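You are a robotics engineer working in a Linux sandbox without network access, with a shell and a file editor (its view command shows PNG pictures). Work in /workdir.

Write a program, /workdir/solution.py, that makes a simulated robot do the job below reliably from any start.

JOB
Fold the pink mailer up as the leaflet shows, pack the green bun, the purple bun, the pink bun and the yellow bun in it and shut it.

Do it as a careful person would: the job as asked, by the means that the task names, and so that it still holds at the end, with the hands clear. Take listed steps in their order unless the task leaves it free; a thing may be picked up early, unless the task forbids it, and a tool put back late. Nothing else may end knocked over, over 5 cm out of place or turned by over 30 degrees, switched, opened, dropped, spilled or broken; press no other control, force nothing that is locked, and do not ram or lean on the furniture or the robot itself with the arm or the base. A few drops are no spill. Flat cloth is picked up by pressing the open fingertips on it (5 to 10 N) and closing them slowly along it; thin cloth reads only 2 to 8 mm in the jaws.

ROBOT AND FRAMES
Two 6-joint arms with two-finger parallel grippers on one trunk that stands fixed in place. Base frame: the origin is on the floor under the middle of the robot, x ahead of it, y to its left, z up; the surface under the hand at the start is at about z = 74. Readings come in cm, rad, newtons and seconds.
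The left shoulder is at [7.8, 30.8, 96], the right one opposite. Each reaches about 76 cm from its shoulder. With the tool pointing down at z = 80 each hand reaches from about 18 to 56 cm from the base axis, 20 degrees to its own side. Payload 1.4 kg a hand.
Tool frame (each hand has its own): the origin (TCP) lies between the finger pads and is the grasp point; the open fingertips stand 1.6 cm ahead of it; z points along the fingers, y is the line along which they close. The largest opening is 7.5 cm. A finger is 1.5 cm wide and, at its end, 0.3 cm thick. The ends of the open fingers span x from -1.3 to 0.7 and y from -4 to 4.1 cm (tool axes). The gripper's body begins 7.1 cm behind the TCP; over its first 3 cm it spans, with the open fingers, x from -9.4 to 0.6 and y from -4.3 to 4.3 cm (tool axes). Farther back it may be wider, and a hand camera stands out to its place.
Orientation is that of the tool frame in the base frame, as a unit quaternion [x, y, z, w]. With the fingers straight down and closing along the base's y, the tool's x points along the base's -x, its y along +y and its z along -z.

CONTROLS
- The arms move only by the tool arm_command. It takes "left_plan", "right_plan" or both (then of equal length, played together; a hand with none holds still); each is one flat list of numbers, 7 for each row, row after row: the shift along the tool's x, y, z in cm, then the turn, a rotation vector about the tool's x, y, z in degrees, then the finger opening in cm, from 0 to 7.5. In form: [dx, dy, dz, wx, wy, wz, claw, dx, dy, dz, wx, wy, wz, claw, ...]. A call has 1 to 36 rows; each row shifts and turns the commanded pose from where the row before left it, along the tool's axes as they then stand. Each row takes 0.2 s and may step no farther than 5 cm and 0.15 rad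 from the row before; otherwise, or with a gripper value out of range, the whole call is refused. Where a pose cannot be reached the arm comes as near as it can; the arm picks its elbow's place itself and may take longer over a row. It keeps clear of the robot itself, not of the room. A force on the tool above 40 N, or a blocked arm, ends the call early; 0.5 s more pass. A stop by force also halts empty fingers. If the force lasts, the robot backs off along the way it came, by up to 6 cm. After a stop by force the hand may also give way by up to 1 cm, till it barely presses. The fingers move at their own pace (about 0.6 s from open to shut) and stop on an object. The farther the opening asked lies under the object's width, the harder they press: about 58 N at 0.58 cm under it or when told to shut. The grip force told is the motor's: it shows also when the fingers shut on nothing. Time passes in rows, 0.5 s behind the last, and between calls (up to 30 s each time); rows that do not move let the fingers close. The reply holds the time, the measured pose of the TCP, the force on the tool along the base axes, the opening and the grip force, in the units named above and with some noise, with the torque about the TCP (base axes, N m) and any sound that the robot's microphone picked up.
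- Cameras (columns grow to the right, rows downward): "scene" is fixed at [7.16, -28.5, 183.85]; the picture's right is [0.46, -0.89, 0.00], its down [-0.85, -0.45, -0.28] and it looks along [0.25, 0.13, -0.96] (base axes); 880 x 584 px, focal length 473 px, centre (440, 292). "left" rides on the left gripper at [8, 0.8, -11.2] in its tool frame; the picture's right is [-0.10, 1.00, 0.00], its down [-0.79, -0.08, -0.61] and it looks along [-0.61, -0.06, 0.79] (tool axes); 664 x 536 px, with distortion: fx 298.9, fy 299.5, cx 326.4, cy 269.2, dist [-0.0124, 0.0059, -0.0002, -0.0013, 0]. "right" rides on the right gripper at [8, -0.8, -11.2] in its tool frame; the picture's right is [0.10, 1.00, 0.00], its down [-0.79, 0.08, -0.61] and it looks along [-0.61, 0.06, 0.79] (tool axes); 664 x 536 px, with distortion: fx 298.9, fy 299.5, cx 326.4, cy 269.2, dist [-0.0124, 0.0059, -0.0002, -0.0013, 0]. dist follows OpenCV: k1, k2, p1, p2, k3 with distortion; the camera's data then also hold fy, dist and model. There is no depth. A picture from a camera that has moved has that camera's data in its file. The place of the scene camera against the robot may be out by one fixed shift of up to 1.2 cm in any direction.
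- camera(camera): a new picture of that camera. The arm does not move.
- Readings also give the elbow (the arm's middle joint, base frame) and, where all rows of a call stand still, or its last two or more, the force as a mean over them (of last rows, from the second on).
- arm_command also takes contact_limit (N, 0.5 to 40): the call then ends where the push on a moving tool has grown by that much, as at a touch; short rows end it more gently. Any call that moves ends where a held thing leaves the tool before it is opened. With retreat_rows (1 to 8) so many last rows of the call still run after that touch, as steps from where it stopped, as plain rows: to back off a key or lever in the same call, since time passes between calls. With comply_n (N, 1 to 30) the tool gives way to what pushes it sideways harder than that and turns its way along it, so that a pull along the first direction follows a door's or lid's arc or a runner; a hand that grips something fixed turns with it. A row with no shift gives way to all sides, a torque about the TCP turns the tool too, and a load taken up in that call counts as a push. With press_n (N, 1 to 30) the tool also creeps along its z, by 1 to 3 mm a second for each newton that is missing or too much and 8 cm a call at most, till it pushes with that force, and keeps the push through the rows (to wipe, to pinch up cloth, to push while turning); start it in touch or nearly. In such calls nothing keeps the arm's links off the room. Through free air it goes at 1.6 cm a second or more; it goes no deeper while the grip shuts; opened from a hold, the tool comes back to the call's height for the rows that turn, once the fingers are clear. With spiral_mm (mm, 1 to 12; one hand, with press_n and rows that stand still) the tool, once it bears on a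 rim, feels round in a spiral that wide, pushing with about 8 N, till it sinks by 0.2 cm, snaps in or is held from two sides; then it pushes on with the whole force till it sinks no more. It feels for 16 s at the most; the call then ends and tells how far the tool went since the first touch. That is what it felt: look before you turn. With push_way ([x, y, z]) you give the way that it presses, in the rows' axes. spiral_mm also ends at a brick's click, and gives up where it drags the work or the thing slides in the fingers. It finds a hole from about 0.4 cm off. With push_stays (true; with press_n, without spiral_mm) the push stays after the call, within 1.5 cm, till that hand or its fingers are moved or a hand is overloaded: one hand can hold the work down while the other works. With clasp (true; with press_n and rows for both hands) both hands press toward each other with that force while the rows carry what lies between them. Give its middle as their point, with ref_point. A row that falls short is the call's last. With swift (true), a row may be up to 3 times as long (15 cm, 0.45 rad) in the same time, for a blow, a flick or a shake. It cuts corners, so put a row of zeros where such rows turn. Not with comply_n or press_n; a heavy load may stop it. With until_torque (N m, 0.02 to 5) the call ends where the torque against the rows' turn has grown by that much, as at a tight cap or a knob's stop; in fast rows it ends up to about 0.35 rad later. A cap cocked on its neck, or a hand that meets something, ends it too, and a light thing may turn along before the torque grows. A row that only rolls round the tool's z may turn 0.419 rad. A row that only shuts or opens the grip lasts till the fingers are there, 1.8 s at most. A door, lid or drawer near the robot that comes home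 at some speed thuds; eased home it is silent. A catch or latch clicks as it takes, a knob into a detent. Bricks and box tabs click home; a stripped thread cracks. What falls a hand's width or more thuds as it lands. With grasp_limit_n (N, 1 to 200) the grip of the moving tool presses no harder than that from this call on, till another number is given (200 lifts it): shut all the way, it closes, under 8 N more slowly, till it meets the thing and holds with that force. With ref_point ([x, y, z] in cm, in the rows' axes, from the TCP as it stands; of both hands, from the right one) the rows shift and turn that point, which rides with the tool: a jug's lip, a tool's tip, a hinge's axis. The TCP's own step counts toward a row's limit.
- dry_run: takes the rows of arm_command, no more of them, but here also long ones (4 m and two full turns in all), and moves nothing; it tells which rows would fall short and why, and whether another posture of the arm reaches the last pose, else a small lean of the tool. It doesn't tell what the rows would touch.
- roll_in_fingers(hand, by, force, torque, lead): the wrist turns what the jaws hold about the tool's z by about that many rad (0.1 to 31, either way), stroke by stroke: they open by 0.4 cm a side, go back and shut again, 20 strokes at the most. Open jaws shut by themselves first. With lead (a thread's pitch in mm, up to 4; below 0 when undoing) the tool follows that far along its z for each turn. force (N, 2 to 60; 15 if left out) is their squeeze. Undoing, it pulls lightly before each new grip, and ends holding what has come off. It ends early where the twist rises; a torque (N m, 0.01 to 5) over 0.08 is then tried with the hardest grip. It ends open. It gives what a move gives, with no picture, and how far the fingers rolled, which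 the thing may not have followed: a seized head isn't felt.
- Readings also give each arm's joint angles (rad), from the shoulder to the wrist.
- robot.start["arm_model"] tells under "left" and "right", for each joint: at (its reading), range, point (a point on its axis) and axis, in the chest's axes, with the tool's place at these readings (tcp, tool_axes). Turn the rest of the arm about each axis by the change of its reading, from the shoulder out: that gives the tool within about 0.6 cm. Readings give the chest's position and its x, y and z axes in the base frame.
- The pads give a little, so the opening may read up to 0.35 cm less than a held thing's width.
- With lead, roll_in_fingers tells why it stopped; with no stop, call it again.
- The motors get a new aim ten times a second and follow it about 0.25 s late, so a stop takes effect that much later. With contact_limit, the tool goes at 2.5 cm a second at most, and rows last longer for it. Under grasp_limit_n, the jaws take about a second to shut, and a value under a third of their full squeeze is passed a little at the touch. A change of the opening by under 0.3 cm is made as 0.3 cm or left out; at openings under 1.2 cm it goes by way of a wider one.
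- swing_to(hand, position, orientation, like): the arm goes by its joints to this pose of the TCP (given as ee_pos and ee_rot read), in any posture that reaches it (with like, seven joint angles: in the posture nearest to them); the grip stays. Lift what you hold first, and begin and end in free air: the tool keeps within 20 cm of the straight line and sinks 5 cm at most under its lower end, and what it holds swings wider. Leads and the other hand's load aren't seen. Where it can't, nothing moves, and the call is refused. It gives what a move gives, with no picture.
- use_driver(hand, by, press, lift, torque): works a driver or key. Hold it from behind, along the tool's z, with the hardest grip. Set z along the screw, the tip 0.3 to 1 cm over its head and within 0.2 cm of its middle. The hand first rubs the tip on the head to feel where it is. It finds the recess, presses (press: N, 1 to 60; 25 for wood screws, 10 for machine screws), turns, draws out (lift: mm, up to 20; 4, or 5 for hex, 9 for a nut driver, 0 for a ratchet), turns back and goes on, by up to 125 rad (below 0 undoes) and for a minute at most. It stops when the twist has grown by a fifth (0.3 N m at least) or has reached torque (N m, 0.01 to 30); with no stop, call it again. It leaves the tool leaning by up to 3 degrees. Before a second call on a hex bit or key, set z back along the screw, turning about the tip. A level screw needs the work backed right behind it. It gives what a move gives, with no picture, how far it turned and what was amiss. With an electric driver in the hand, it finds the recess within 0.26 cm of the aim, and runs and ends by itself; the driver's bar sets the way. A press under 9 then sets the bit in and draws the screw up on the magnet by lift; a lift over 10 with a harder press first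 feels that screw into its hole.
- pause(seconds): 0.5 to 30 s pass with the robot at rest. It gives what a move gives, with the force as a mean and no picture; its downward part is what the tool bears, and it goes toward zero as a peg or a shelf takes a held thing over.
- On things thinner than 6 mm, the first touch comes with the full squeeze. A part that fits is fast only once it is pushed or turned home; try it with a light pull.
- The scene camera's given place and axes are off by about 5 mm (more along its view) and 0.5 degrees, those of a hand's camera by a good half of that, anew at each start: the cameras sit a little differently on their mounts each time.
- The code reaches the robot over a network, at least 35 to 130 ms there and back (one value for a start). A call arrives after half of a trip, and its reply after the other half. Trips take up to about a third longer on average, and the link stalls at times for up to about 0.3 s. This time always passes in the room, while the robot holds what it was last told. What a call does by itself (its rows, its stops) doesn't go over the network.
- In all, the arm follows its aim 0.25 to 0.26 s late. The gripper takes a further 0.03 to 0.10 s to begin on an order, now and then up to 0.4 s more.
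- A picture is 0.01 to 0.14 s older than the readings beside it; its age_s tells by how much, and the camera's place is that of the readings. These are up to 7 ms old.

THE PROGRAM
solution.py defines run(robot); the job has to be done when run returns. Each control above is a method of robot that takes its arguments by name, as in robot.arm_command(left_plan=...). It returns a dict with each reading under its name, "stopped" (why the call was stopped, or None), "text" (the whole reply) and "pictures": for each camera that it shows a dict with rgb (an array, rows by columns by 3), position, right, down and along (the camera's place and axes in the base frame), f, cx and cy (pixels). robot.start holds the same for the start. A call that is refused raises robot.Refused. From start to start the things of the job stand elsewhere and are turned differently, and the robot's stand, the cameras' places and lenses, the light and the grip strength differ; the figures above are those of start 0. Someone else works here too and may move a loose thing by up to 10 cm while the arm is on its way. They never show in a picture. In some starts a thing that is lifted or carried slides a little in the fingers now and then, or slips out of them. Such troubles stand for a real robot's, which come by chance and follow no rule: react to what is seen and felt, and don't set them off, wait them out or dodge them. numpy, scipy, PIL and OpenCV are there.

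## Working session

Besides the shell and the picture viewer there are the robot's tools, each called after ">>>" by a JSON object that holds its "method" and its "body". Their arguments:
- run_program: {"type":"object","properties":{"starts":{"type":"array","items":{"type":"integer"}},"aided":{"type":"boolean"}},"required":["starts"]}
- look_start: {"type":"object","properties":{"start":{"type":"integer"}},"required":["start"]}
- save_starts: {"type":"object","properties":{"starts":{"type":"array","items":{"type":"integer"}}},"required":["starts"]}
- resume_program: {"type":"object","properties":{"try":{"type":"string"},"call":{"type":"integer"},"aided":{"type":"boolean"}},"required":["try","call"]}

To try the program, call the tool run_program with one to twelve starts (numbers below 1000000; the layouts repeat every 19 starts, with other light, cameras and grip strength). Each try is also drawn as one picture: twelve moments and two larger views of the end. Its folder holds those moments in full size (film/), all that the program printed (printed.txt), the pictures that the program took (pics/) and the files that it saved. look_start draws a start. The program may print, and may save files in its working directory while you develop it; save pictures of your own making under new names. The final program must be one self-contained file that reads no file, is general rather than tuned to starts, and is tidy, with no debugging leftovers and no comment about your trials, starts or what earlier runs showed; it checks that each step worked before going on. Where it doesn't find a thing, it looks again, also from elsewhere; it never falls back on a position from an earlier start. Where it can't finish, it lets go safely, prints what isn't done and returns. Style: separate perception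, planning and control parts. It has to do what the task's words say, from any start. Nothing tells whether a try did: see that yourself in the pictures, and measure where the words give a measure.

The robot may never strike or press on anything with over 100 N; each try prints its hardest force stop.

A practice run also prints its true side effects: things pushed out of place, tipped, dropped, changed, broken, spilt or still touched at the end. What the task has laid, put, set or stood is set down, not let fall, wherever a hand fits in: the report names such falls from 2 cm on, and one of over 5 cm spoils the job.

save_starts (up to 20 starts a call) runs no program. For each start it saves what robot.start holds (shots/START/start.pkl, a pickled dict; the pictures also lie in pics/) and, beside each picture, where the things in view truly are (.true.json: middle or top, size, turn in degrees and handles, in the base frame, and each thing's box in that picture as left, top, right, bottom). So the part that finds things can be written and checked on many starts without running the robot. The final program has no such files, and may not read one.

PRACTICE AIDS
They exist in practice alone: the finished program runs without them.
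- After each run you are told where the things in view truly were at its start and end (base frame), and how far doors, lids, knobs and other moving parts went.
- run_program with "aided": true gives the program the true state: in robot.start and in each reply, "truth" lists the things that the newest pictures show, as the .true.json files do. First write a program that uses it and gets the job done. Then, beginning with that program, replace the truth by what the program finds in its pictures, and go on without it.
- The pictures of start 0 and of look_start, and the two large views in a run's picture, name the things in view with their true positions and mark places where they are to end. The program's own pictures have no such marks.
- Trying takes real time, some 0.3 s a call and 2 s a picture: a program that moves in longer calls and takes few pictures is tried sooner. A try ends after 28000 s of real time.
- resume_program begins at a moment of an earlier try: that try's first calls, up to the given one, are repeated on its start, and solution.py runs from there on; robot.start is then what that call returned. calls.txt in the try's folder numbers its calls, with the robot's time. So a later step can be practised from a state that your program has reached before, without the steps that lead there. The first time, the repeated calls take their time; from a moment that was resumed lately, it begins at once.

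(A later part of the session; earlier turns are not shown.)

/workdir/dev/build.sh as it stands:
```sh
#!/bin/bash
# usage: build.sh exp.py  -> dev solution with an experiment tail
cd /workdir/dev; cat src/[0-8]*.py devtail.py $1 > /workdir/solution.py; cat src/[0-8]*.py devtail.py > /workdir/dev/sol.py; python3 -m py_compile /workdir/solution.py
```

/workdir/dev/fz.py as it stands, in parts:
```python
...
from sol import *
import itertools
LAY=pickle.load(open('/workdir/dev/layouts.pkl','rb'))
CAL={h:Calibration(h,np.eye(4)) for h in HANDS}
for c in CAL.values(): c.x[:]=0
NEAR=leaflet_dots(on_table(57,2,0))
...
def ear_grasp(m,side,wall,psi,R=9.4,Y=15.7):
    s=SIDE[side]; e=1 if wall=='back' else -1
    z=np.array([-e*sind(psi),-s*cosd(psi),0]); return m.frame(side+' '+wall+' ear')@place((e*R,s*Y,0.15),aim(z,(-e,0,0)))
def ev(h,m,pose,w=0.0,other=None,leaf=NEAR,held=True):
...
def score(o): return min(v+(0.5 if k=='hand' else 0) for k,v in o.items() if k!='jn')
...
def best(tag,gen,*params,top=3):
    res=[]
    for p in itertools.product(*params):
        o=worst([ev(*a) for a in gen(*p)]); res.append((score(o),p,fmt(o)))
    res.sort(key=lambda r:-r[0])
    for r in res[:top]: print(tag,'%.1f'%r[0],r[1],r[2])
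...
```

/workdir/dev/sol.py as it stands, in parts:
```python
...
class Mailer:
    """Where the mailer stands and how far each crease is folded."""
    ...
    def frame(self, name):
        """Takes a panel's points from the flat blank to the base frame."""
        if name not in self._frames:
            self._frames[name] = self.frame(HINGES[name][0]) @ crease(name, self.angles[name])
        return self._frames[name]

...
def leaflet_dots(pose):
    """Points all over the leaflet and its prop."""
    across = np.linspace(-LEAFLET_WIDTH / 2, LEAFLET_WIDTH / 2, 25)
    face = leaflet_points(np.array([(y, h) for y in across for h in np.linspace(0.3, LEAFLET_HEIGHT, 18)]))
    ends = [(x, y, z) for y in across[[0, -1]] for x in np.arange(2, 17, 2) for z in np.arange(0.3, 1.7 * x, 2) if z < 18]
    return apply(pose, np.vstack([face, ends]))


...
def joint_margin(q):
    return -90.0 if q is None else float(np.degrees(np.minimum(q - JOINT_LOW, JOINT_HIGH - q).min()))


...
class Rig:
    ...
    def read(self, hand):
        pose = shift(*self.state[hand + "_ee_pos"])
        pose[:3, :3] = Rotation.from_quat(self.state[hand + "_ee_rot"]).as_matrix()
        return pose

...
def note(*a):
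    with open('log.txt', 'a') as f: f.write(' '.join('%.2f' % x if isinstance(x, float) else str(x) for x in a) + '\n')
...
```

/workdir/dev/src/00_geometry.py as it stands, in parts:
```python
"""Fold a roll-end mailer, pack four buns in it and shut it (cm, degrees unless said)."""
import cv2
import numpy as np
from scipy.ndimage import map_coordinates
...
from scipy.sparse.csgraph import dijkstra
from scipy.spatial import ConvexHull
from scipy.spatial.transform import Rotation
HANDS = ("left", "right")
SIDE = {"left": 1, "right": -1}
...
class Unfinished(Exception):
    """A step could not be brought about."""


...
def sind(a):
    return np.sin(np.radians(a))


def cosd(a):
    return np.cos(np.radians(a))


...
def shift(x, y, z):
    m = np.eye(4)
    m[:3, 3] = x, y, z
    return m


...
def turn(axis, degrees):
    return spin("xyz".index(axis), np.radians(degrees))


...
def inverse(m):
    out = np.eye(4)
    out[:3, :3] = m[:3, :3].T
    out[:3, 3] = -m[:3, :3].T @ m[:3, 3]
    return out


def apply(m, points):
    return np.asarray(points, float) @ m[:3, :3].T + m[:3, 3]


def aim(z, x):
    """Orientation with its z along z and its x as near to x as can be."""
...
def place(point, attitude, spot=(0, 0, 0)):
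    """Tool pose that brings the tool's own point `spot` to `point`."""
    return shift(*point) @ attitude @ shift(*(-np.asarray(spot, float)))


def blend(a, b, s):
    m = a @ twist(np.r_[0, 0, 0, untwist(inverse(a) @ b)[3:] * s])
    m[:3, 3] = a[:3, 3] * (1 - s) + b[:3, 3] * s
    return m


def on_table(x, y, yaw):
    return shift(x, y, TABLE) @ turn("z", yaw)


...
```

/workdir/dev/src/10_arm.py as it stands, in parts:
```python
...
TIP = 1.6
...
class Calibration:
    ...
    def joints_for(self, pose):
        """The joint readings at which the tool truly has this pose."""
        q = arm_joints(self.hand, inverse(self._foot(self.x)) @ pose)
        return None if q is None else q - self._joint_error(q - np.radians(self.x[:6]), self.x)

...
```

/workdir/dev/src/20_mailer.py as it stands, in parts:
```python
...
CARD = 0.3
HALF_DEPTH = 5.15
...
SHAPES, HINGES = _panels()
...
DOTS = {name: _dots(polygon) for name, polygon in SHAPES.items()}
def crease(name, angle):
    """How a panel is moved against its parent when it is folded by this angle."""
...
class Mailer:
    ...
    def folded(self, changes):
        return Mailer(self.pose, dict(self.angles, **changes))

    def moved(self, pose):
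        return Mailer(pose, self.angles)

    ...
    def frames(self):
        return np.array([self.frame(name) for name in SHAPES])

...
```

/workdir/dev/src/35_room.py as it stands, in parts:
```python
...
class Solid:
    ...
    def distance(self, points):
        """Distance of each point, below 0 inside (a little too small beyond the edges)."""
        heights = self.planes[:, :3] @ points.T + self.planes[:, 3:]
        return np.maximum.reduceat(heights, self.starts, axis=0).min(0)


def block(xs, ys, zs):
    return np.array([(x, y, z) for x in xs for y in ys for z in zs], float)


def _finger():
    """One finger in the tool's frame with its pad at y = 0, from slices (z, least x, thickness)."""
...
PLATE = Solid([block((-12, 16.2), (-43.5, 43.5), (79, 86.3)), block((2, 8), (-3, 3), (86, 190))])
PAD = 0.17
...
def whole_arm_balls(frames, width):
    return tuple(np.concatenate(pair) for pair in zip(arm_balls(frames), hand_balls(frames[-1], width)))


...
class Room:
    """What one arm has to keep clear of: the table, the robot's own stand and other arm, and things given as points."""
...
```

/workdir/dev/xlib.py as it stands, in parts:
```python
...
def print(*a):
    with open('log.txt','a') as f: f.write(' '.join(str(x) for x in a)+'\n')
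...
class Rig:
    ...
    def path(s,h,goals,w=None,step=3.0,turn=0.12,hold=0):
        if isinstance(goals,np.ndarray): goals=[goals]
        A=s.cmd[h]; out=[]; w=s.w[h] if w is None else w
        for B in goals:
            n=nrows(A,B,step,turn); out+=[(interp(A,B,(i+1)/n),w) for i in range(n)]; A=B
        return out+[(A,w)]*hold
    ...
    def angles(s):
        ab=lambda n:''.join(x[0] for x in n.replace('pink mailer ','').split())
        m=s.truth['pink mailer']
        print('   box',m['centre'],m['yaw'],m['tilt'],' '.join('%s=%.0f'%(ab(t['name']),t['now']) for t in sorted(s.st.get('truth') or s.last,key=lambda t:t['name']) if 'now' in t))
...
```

```bash
cd /workdir/dev; cat > /tmp/t4.py <<'E'
import sys; sys.path.insert(0,'/workdir/dev')
from fz import *
t0=time.time()
def gen(psi,x,y,yaw):
    for th in (44,70,95,120,140):
        m=Mailer(on_table(x,y,yaw),{'back':38,'front':th}); g=ear_grasp(m,'right','front',psi); yield 'right',m,g
        if th==44: yield 'right',m,g@shift(0,0,-4),3
best('crease front',gen,(40,45),(34,36,38),(0,4,8,12,16),(-10,-5,0,5,10),top=6)
def gen(psi,R,x,y,yaw):
    for th in (38,70,95,120,140):
        m=Mailer(on_table(x,y,yaw),{'back':th,'front':84}); g=ear_grasp(m,'right','back',psi,R); yield 'right',m,g
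        if th==38: yield 'right',m,g@shift(0,0,-4),3
best('crease back',gen,(35,40),(9,9.4),(36,38,40),(-4,0,4,8),(-15,-10,-5,0),top=6)
def gen(psi,x,y,yaw):
    for th,a in ((0,48),(40,40),(76,25)):
        m=Mailer(on_table(x,y,yaw),{'back':38,'front':th,'right front ear':a}); g=ear_grasp(m,'right','front',psi,8.6); yield 'right',m,g
        if th==0: yield 'right',m,shift(*m.pose[:3,:3]@(0,-4,0))@g,2.4
best('lift front',gen,(15,22,30),(34,36,38),(-12,-6,0,6,12),(-10,0,10,20),top=8)
print(time.time()-t0)
E
python3 /tmp/t4.py
```

```text
crease front -0.5 (40, 36, 12, 10) table 1.3 stand -0.5 hand 1.2 arm 1.2 j4 -0.3
crease front -0.5 (40, 36, 8, 10) table 1.3 stand -0.1 hand 1.2 arm 1.2 j4 -0.5
crease front -0.5 (40, 38, 8, 5) table 1.3 stand -0.4 hand 1.2 arm 1.2 j4 -0.5
crease front -0.6 (40, 38, 4, 5) table 1.3 stand -0.4 hand 1.2 arm 1.2 j4 -0.6
crease front -0.6 (40, 38, 0, 5) table 1.3 stand -0.4 hand 1.2 j4 -0.6
crease front -0.6 (40, 36, 16, 10) table 1.3 stand -0.6 hand 1.2 arm 1.4 j4 -0.2
crease back -1.0 (35, 9, 40, 8, -15) table 0.1 stand -1.0 hand -0.1 arm -0.2 j4 -0.6 cardleaf 0.5
crease back -1.2 (35, 9.4, 40, 8, -15) table 0.4 stand -1.2 hand 0.0 arm -0.2 j4 -0.6 cardleaf 0.5
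crease back -1.4 (40, 9, 40, 8, -15) table 0.9 stand -1.0 hand -0.3 arm -1.4 j4 0.0 cardleaf 0.5
crease back -1.4 (35, 9, 38, 4, -10) table 0.1 stand -1.4 hand -0.1 arm 2.3 j4 -1.1 cardleaf 2.6
crease back -1.5 (35, 9, 40, 4, -15) table 0.1 stand -1.5 hand -0.1 j4 -1.1 cardleaf 0.5
crease back -1.5 (40, 9.4, 40, 8, -15) table 1.2 stand -1.3 hand -0.2 arm -1.5 j4 0.0 cardleaf 0.5
lift front -1.4 (30, 36, 12, 10) table -0.8 stand -1.3 hand 2.4 j6 -1.4
lift front -1.6 (15, 38, 12, 0) table -1.6 stand 0.1 hand -0.1 j6 -0.7
lift front -1.6 (30, 38, 12, 10) table -0.8 stand -0.6 hand 2.4 j6 -1.6 cardleaf 2.6
lift front -1.7 (22, 34, 12, 10) table -0.1 stand -1.3 hand 1.0 j6 -1.7
lift front -1.7 (22, 38, 6, 0) table -0.1 stand -1.7 hand 1.0 j6 -1.4
lift front -1.7 (22, 38, 12, 0) table -0.1 stand -1.7 hand 1.0 j6 -0.3
lift front -1.9 (15, 36, 6, 0) table -1.6 stand -1.9 hand -0.1 j6 -1.8
lift front -1.9 (15, 36, 12, 0) table -1.6 stand -1.9 hand -0.1 j6 -0.4
2.395963668823242
```

```bash
cd /workdir/dev; cat > /tmp/t5.py <<'E'
import sys; sys.path.insert(0,'/workdir/dev')
from fz import *
t0=time.time()
def fg(m,psi,Y,flip,R=9.4):
    z=np.array([sind(psi),cosd(psi),0]); return m.frame('front')@place((-R,Y,0.15),aim(z,np.cross((0,0,flip),z)))
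TH=(30,40,50,65,80,100,120,130,140)
rows=[]
for x,y,yaw in itertools.product((34,38),(-8,0,6,12),(-15,0,10,20)):
    ms=[Mailer(on_table(x,y,yaw),{'back':42,'front':th}) for th in TH]
    for psi,Y,flip in itertools.product((40,50,60,75),(-15.7,-11,-4),(1,-1)):
        sc=[]
        for m in ms:
            g=fg(m,psi,Y,flip); q=CAL['right'].joints_for(g)
            sc.append(-1 if joint_margin(q)<5 else score(ev('right',m,g)))
        rows.append(((psi,Y,flip),(x,y,yaw),np.array(sc)))
pickle.dump(rows,open('/tmp/rows.pkl','wb'))
def show(lo,hi,n=6):
    i,j=TH.index(lo),TH.index(hi)+1
    for g,b,sc in sorted(rows,key=lambda r:-r[2][i:j].min())[:n]: print(lo,hi,g,b,np.round(sc,1))
show(30,80); show(40,100); show(50,120); show(50,140); show(65,140); show(40,130)
print(time.time()-t0)
E
python3 /tmp/t5.py
```

```text
30 80 (75, -15.7, 1) (38, -8, 20) [ 0.3  1.3  1.7  2.1  2.4  2.4 -1.  -1.  -1. ]
30 80 (60, -15.7, 1) (34, -8, 20) [-0.7  0.1  0.9  2.   2.2  2.2  1.  -1.  -1. ]
30 80 (60, -11, 1) (38, -8, 20) [-0.7  0.1  0.9  2.   2.2  2.2  0.6 -1.  -1. ]
30 80 (60, -15.7, 1) (38, -8, 20) [-0.7  0.1  0.9  2.   2.2  2.2 -1.  -1.  -1. ]
30 80 (60, -15.7, 1) (38, 0, 20) [-0.7  0.1  0.9  2.   2.2  2.2 -1.  -1.  -1. ]
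30 80 (60, -15.7, 1) (34, 0, 20) [-0.7  0.1  0.9  2.   2.2  2.2  1.3 -1.  -1. ]
40 100 (40, -11, -1) (38, 0, 20) [-1.   1.3  1.6  1.7  1.8  2.  -1.  -1.  -1. ]
40 100 (40, -15.7, -1) (38, 12, 20) [-1.   1.3  1.9  2.4  2.8  2.8 -1.  -1.  -1. ]
40 100 (40, -15.7, -1) (38, 6, 20) [-1.   1.3  1.9  2.   2.1  2.2 -1.  -1.  -1. ]
40 100 (75, -15.7, -1) (38, 6, 20) [-1.   1.3  1.8  2.3  2.6  2.6 -1.  -1.  -1. ]
40 100 (75, -15.7, -1) (38, 12, 20) [-2.5  1.3  1.8  2.3  2.6  2.6 -1.  -1.  -1. ]
40 100 (75, -15.7, 1) (38, -8, 20) [ 0.3  1.3  1.7  2.1  2.4  2.4 -1.  -1.  -1. ]
50 120 (50, -15.7, -1) (38, 12, 10) [-1.  -0.4  1.8  2.3  2.6  2.6  2.2 -1.  -1. ]
50 120 (50, -11, -1) (38, 12, 10) [-1.  -0.5  1.8  2.3  2.6  2.6  2.2 -1.  -1. ]
50 120 (40, -11, -1) (34, 12, 20) [-1.  -1.   1.6  2.4  2.8  2.8  2.2 -1.  -1. ]
50 120 (50, -11, -1) (38, 6, 10) [-1.  -1.   1.6  2.3  2.6  2.6  2.2 -1.  -1. ]
50 120 (50, -11, -1) (34, 12, 20) [-1.  -0.3  1.8  2.3  2.6  2.6  1.6 -1.  -1. ]
50 120 (60, -11, -1) (38, 6, 10) [-1.  -1.   1.6  2.3  2.6  2.6  1.7 -1.  -1. ]
50 140 (40, -15.7, -1) (38, 12, 0) [-1.  -1.   0.2  2.1  2.8  2.8  2.3  1.9  1.3]
50 140 (60, -11, 1) (38, 0, 0) [-1.  -1.   0.6  1.   1.   1.3  1.3  0.9  0.1]
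50 140 (60, -15.7, 1) (38, 6, 0) [-1.  -1.   0.7  0.7  0.7  1.   1.4  0.9  0.1]
50 140 (50, -15.7, -1) (38, 12, 0) [-1.  -3.2 -0.8  2.3  2.6  2.6  2.2  0.7 -0.8]
50 140 (50, -15.7, 1) (38, 0, 0) [-1.  -1.  -0.4  0.4  1.2  1.2  0.1 -0.4 -1. ]
50 140 (50, -11, 1) (34, 0, 10) [-1.  -1.  -0.4  0.4  1.1  1.   0.1 -0.4 -1. ]
65 140 (40, -15.7, -1) (38, 12, 0) [-1.  -1.   0.2  2.1  2.8  2.8  2.3  1.9  1.3]
65 140 (40, -15.7, -1) (38, 6, 0) [-1.  -1.  -1.   1.4  2.7  2.8  2.3  1.9  1.3]
65 140 (40, -4, -1) (38, 6, -15) [-1.  -4.7 -2.4  0.7  0.7  0.7  0.7  0.7  0.7]
65 140 (40, -4, -1) (38, 12, -15) [-6.9 -4.7 -2.4  0.7  0.7  0.7  0.7  0.7  0.7]
65 140 (50, -4, -1) (38, 12, -15) [-6.6 -3.7 -1.3  1.6  1.8  1.8  1.8  1.8  0.6]
65 140 (40, -15.7, -1) (34, 6, 0) [-1.  -1.  -1.   0.3  1.7  2.8  2.3  1.9  1.3]
40 130 (60, -15.7, 1) (38, 12, 10) [-1.  -0.8  0.9  1.2  1.2  1.4  1.5  0.5 -1. ]
40 130 (50, -11, 1) (34, 12, 20) [-1.  -1.  -0.4  0.4  1.1  1.   0.1 -0.4 -1. ]
40 130 (50, -15.7, 1) (38, 0, 10) [-1.  -1.  -0.4  0.4  1.2  1.2  0.1 -0.4 -1. ]
40 130 (50, -15.7, 1) (38, 6, 10) [-1.  -1.  -0.4  0.4  1.2  1.2  0.1 -0.4 -1. ]
40 130 (50, -11, 1) (34, 0, 20) [-1.  -1.  -0.4  0.4  1.1  1.   0.1 -0.4 -1. ]
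40 130 (50, -11, 1) (34, 6, 20) [-1.  -1.  -0.4  0.4  1.1  1.   0.1 -0.4 -1. ]
4.573314666748047
```

```bash
cd /workdir/dev; cat > /tmp/t5.py <<'E'
import sys; sys.path.insert(0,'/workdir/dev')
from fz import *
def gen(psi,R,Y,x,y,yaw):
    for th in (66,100,125,140):
        m=Mailer(on_table(x,y,yaw),{'back':th,'front':84}); g=ear_grasp(m,'right','back',psi,R,Y); yield 'right',m,g
best('back2',gen,(35,38),(9.4,),(15.7,16.2),(36,38,40),(-4,0,4,8),(-5,0,5,10),top=5)
def gen(psi,R,Y,x,y,yaw):
    for th in (40,70,100,118):
        m=Mailer(on_table(x,y,yaw),{'back':th,'front':84}); g=ear_grasp(m,'right','back',psi,R,Y); yield 'right',m,g
        if th==40: yield 'right',m,g@shift(0,0,-4),2.5
best('back1',gen,(37,),(9.4,),(16,),(34,36,38),(-4,0,4,8),(-15,-10,-5,0),top=5)
def gen(psi,x,y,yaw):
    for th in (0,35,70):
        m=Mailer(on_table(x,y,yaw),{'back':th,'left back ear':48-th/5}); g=ear_grasp(m,'left','back',psi,8.4); yield 'left',m,g,0,None,np.zeros((1,3))
for psi in (12,16,20): best('lift',gen,(psi,),(30,40),(-10,8),(-20,0,20),top=12)
E
python3 /tmp/t5.py
```

```text
back2 0.6 (38, 9.4, 16.2, 40, -4, -5) table 1.0 stand 2.2 hand 0.1 j4 1.3
back2 0.6 (38, 9.4, 16.2, 36, -4, 5) table 1.0 hand 0.1 j4 0.9
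back2 0.6 (38, 9.4, 16.2, 36, 4, 5) table 1.0 stand 2.9 hand 0.1 arm 2.0 j4 1.3
back2 0.6 (38, 9.4, 16.2, 40, 0, 0) table 1.0 hand 0.1 j4 1.6
back2 0.6 (38, 9.4, 16.2, 38, 0, 0) table 1.0 stand 2.4 hand 0.1 j4 1.2
back1 0.9 (37, 9.4, 16, 34, 8, -15) table 0.9 hand 0.5 j3 1.3
back1 0.9 (37, 9.4, 16, 36, 8, -15) table 0.9 hand 0.5 j3 1.7
back1 0.9 (37, 9.4, 16, 34, 8, -10) table 0.9 hand 0.5 arm 2.0 j4 1.6
back1 0.9 (37, 9.4, 16, 36, 4, -15) table 0.9 hand 0.5 j3 1.3
back1 0.9 (37, 9.4, 16, 38, 4, -15) table 0.9 hand 0.5 j4 1.0
lift -1.0 (12, 40, -10, 20) table -1.0 hand -0.4 j4 1.1
lift -1.0 (12, 40, -10, 0) table -1.0 hand -0.4 j4 2.4
lift -1.0 (12, 40, 8, 20) table -1.0 stand 2.7 hand -0.4 j3 1.8
lift -1.0 (12, 30, -10, 0) table -1.0 stand 2.4 hand -0.4 j4 1.3
lift -1.0 (12, 30, 8, -20) table -1.0 hand -0.4 j4 0.4
lift -1.0 (12, 30, 8, 0) table -1.0 hand -0.4 j3 2.2
lift -1.0 (12, 40, 8, 0) table -1.0 hand -0.4 j4 0.6
lift -1.3 (12, 30, -10, 20) table -1.0 stand -1.3 hand -0.4 j4 -1.1
lift -1.3 (12, 30, 8, 20) table -1.0 stand -1.3 hand -0.4 j4 -0.8
lift -9.0 (12, 30, -10, -20) j0 -9.0 table -1.0 hand -0.4
lift -9.0 (12, 40, -10, -20) j0 -9.0 table -1.0 hand -0.4
lift -9.0 (12, 40, 8, -20) j0 -9.0 table -1.0 hand -0.4
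lift 0.0 (16, 30, -10, 0) table 0.0 hand 0.4 j4 2.3
lift 0.0 (16, 40, -10, 20) table 0.0 hand 0.4 j4 2.0
lift 0.0 (16, 40, 8, 20) table 0.0 hand 0.4 j3 2.0
lift 0.0 (16, 30, 8, 0) table 0.0 hand 0.4 j3 2.5
lift -0.5 (16, 30, 8, 20) table 0.0 stand -0.5 hand 0.4 j3 -0.2
lift -0.5 (16, 30, -10, 20) table 0.0 stand -0.5 hand 0.4 j4 0.1
lift -0.5 (16, 30, 8, -20) table 0.0 hand 0.4 j4 -0.5
lift -9.0 (16, 30, -10, -20) j0 -9.0 table 0.0 hand 0.4
lift -9.0 (16, 40, -10, -20) j0 -9.0 table 0.0 hand 0.4
lift -9.0 (16, 40, -10, 0) j0 -9.0 table 0.0 hand 0.4
lift -9.0 (16, 40, 8, -20) j0 -9.0 table 0.0 hand 0.4
lift -9.0 (16, 40, 8, 0) j0 -9.0 table 0.0 hand 0.4
lift 0.7 (20, 40, -10, 20) table 0.8 hand 0.2
lift 0.7 (20, 30, 8, 0) table 0.8 hand 0.2 j4 2.0
lift 0.7 (20, 40, 8, 20) table 0.8 hand 0.2 j3 2.2
lift 0.7 (20, 30, -10, 0) table 0.8 hand 0.2 j3 2.6
lift -1.1 (20, 30, -10, 20) table 0.8 stand -1.1 hand 0.2 j3 1.0
lift -1.1 (20, 30, 8, 20) table 0.8 stand -1.1 hand 0.2 j3 0.0
lift -9.0 (20, 30, -10, -20) j0 -9.0 table 1.1 hand 0.2
lift -9.0 (20, 30, 8, -20) j0 -9.0 table 1.1 hand 0.2
lift -9.0 (20, 40, -10, -20) j0 -9.0 table 1.1 hand 0.2
lift -9.0 (20, 40, -10, 0) j0 -9.0 table 1.1 hand 0.2
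lift -9.0 (20, 40, 8, -20) j0 -9.0 table 1.1 hand 0.2
lift -9.0 (20, 40, 8, 0) j0 -9.0 table 1.1 hand 0.2
```

```bash
cd /workdir/dev; cat > src/37_plan.py <<'E'
# ======================================================================== planning: holds and places

def rest_after(peak):
    """The angle to which a crease springs back after it has been held at this one."""
    return 0.625 * (peak - 6)


def between(a, b, count):
    """States of the mailer from just after a up to b."""
    return [Mailer(blend(a.pose, b.pose, s), {n: a.angles[n] + s * (b.angles[n] - a.angles[n]) for n in HINGES})
            for s in np.arange(1, count + 1) / count]


def tipped(mailer, angle):
    """The mailer with its front raised about the back crease."""
    return mailer.moved(mailer.pose @ shift(HALF_DEPTH, 0, 0) @ turn("y", angle) @ shift(-HALF_DEPTH, 0, 0))


def mirrored(hand, x, y, yaw):
    """A place on the table that is given for the right hand."""
    return on_table(x, -SIDE[hand] * y, -SIDE[hand] * yaw)


class Grip:
    """A hand's hold on both faces of a flap, given on the flat blank for the right hand."""

    def __init__(self, hand, panel, point, way, camera_way):
        flip = np.array([1, -SIDE[hand], 1])
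        self.hand, self.panel = hand, panel
        self.local = place(flip * (*point, CARD / 2), aim(flip * (*way, 0), flip * (*camera_way, 0)))

    def pose(self, mailer):
        return mailer.frame(self.panel) @ self.local


def ear_grip(hand, wall, slant, high=4.25, out=3.4):
    """From the side, slanting down toward the wall's crease, with the camera on that crease's side."""
    x = 1 if wall == "back" else -1
    return Grip(hand, "%s %s ear" % (hand, wall), (x * (HALF_DEPTH + high), -12.5 - out), (-x * sind(slant), cosd(slant)), (-x, 0))


def upright(hand, roll=0, forward=0, inward=0):
    """Tool pointing down, rolled so that its camera goes outward, with its tip leaning forward and inward."""
    s = SIDE[hand]
    return turn("x", -s * inward) @ turn("y", -forward) @ aim((0, 0, -1), (-cosd(roll), s * sind(roll), 0))


class World:
    """What is known of the things on the table, and how well a move would fit among them."""
    AMPLE = 1.5

    def __init__(self, cal):
        self.cal = cal
        self.mailer = None
        self.leaflet = np.zeros((0, 3))
        self.table_edge = 26.0
        self.buns = {}

    def things(self, without=()):
        return np.vstack([self.leaflet] + [apply(pose, BUN_DOTS) for name, pose in self.buns.items() if name not in without])

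    def arm(self, hand, pose, width):
        q = self.cal[hand].joints_for(pose)
        return None if q is None else whole_arm_balls(self.cal[hand].frames(q), width)

    def hand_score(self, hand, mailer, pose, width=0.0, other_arm=None, touching=False, without=()):
        """About the least room (cm) that the arm has; ten degrees to a joint's end count as one cm."""
        q = self.cal[hand].joints_for(pose)
        margin = joint_margin(q)
        if margin < -10:
            return margin / 10
        card = mailer.dots(without)
        card = card[apply(inverse(pose), card)[:, 2] < (-1.5 if touching else -0.5)]
        gaps = Room(self.cal[hand], np.vstack([card, self.things(without)]), other_arm).gaps(q, width)
        gaps["hand"] += 1.0
        gaps["table"] += 2.0 if touching else 0.5
        return min(self.AMPLE, margin / 10, *gaps.values())

    def stand_score(self, mailer):
        """The least room (cm) between the mailer and the other things or the table's edge."""
        dots = mailer.dots()[::2]
        base = apply(mailer.pose, DOTS["base"][:4])
        near = cKDTree(self.things()).query(dots, distance_upper_bound=4)[0].min() - 1.0
        return min(self.AMPLE, near, PLATE.distance(dots).min(), base[:, 0].min() - self.table_edge + 1.5)

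    def best_stand(self, hand, wish, score):
        """The place near the wished one (given for the right hand) that `score` likes best."""
        def rated(change):
            return score(mirrored(hand, *(np.array(wish) + change))) - 0.02 * np.linalg.norm(change * (1, 0.7, 0.4))

        change = np.zeros(3)
        for step in (2.0, 2.0, 1.0, 1.0):
            steps = [np.array(s) * (1, 2, 3) * step for s in itertools.product((0, -1, 1), repeat=3) if np.abs(s).sum() < 3]
            change = max((change + s for s in steps), key=rated)
        note("stand", wish, np.array(wish) + change, "%.2f" % rated(change))  # DEV
        return mirrored(hand, *(np.array(wish) + change))

    def held_score(self, grip, states, approach=0.0):
        """Room for a hand that holds a flap through these states, and for its way to the first."""
        scores = [min(self.hand_score(grip.hand, m, grip.pose(m)), self.stand_score(m)) for m in states]
        if approach:
            scores.append(self.hand_score(grip.hand, states[0], grip.pose(states[0]) @ shift(0, 0, -approach), 3.0))
        return min(scores)


POKE_WIDTH, POKE_LEAN, SCOOP_ANGLE, SCOOP_WIDTH = 5.0, 8.0, 48.0, 2.4


def poke_pose(hand, mailer, out, height):
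    """The outer finger's tip beside the back ear's end, `out` from the ear's crease."""
    s = SIDE[hand]
    return mailer.pose @ place((7.9, s * (12.5 + out), height), upright(hand, inward=POKE_LEAN), (0, s * (POKE_WIDTH / 2 + PAD), TIP))


def scoop_poses(grip, mailer):
    """Beside the raised ear, and with the ear between the fingers."""
    pose = grip.pose(mailer.folded({grip.panel: SCOOP_ANGLE}))
    return shift(*mailer.pose[:3, :3] @ (0, 4 * SIDE[grip.hand], 0)) @ pose, pose


def lift_states(grip, mailer, peak):
    return [mailer.folded({"back": a, grip.panel: SCOOP_ANGLE - a / 5}) for a in (0, peak / 2, peak)]


def watch_poses(hand, point):
    """Places from which the hand's camera has the point well in view."""
    for around, height, far in itertools.product((50, 70, 30, 90), (24, 30), (20, 14)):
        way = np.array([cosd(around), -SIDE[hand] * sind(around), 0])
        yield place(point - far * way + (0, 0, height), aim(0.45 * way + (0, 0, -1), -way))


E
cat >> src/20_mailer.py <<'E'
BUN, BUN_HEIGHT = 4.8, 4.0
BUN_DOTS = block(np.linspace(-BUN / 2, BUN / 2, 5), np.linspace(-BUN / 2, BUN / 2, 5), np.linspace(0.3, BUN_HEIGHT, 4))


E
python3 - <<'E'
p='src/35_room.py'; s=open(p).read()
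blk='''def block(xs, ys, zs):
    return np.array([(x, y, z) for x in xs for y in ys for z in zs], float)


'''
s=s.replace(blk,''); open(p,'w').write(s)
p='src/00_geometry.py'; s=open(p).read()
s=s.replace("def on_table",blk+"def on_table").replace("import cv2\n","import itertools\n\nimport cv2\n").replace("import ConvexHull","import ConvexHull, cKDTree")
s=s.replace('''    """A step could not be brought about."""
''','''    """The job cannot be brought to its end."""


class Setback(Exception):
    """A move went wrong; its step may be tried again."""
''')
open(p,'w').write(s)
E
tail -12 src/20_mailer.py; ./build.sh e9.py; cat > /tmp/t6.py <<'E'
import sys; sys.path.insert(0,'/workdir/dev')
from fz import *
for i,(b,L,e) in LAY.items():
    w=World(CAL); w.leaflet=leaflet_dots(L); w.table_edge=e; m=Mailer(on_table(*b)); out=[]
    for h in HANDS:
        g=ear_grip(h,'back',20,3.25,3.2)
        a=min(w.hand_score(h,m,poke_pose(h,m,5.5,z),5,touching=True) for z in (0,5))
        s=min(w.hand_score(h,m,p,2.4,touching=True) for p in scoop_poses(g,m))
        l=min(w.hand_score(h,k,g.pose(k)) for k in lift_states(g,m,70))
        out.append('%s poke %.1f scoop %.1f lift %.1f'%(h[0],a,s,l))
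    print(i,b,out)
E
python3 /tmp/t6.py
```

```text
        return self._frames[name]

    def frames(self):
        return np.array([self.frame(name) for name in SHAPES])

    def dots(self, without=()):
        """Points all over the card."""
        return np.vstack([apply(self.frame(name), DOTS[name]) for name in SHAPES if name not in without])
BUN, BUN_HEIGHT = 4.8, 4.0
BUN_DOTS = block(np.linspace(-BUN / 2, BUN / 2, 5), np.linspace(-BUN / 2, BUN / 2, 5), np.linspace(0.3, BUN_HEIGHT, 4))


0 (30.4, -4.3, -9.0) ['l poke 1.5 scoop 0.9 lift 1.2', 'r poke 1.5 scoop 1.5 lift 1.2']
1 (39.0, -9.2, 11.0) ['l poke 1.5 scoop 1.5 lift 1.2', 'r poke 1.5 scoop -9.0 lift -9.0']
2 (31.2, -12.6, -12.0) ['l poke 1.5 scoop -9.0 lift -9.0', 'r poke 1.5 scoop 1.5 lift 1.2']
3 (30.4, -7.5, -30.0) ['l poke 1.2 scoop -9.0 lift -9.0', 'r poke 1.5 scoop 1.2 lift -3.0']
4 (24.9, 6.2, -14.0) ['l poke 1.5 scoop 1.0 lift 1.2', 'r poke 1.1 scoop 1.5 lift -2.1']
5 (39.1, -12.3, 14.0) ['l poke 1.5 scoop 1.5 lift 1.2', 'r poke 1.5 scoop -9.0 lift -9.0']
6 (31.1, 8.2, -28.0) ['l poke 1.5 scoop -9.0 lift -9.0', 'r poke 1.5 scoop 1.5 lift -1.6']
7 (38.2, -9.4, -22.0) ['l poke -9.0 scoop -9.0 lift -9.0', 'r poke 1.5 scoop 1.5 lift 1.2']
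8 (36.2, -21.6, -2.0) ['l poke -9.0 scoop -9.0 lift -9.0', 'r poke 1.5 scoop -9.0 lift -9.0']
9 (34.2, 0.5, -18.0) ['l poke 1.5 scoop -9.0 lift -9.0', 'r poke 1.5 scoop 1.5 lift 1.0']
10 (41.0, 1.7, -16.0) ['l poke -9.0 scoop -9.0 lift -9.0', 'r poke 1.5 scoop 1.5 lift 1.2']
11 (27.1, -10.7, 4.0) ['l poke 1.5 scoop 1.5 lift 1.2', 'r poke 1.5 scoop 1.3 lift 1.2']
12 (29.2, -5.6, 27.0) ['l poke 1.5 scoop 1.4 lift -3.1', 'r poke 1.5 scoop -9.0 lift -9.0']
13 (31.5, 1.4, 16.0) ['l poke 1.5 scoop 1.5 lift 0.6', 'r poke 1.5 scoop -9.0 lift -9.0']
14 (38.9, -10.8, -15.0) ['l poke -9.0 scoop -9.0 lift -9.0', 'r poke 1.5 scoop 1.4 lift 1.2']
15 (28.3, -6.1, 13.0) ['l poke 1.5 scoop 1.5 lift -0.9', 'r poke 1.5 scoop 0.2 lift 0.7']
16 (36.0, 8.3, 17.0) ['l poke 1.5 scoop 1.5 lift 1.2', 'r poke -9.0 scoop -9.0 lift -9.0']
17 (38.4, 9.4, -24.0) ['l poke 1.1 scoop -9.0 lift -9.0', 'r poke 1.5 scoop 1.5 lift 1.2']
18 (36.3, 8.7, 8.0) ['l poke 1.5 scoop 1.1 lift 1.2', 'r poke 1.5 scoop -9.0 lift -9.0']
```

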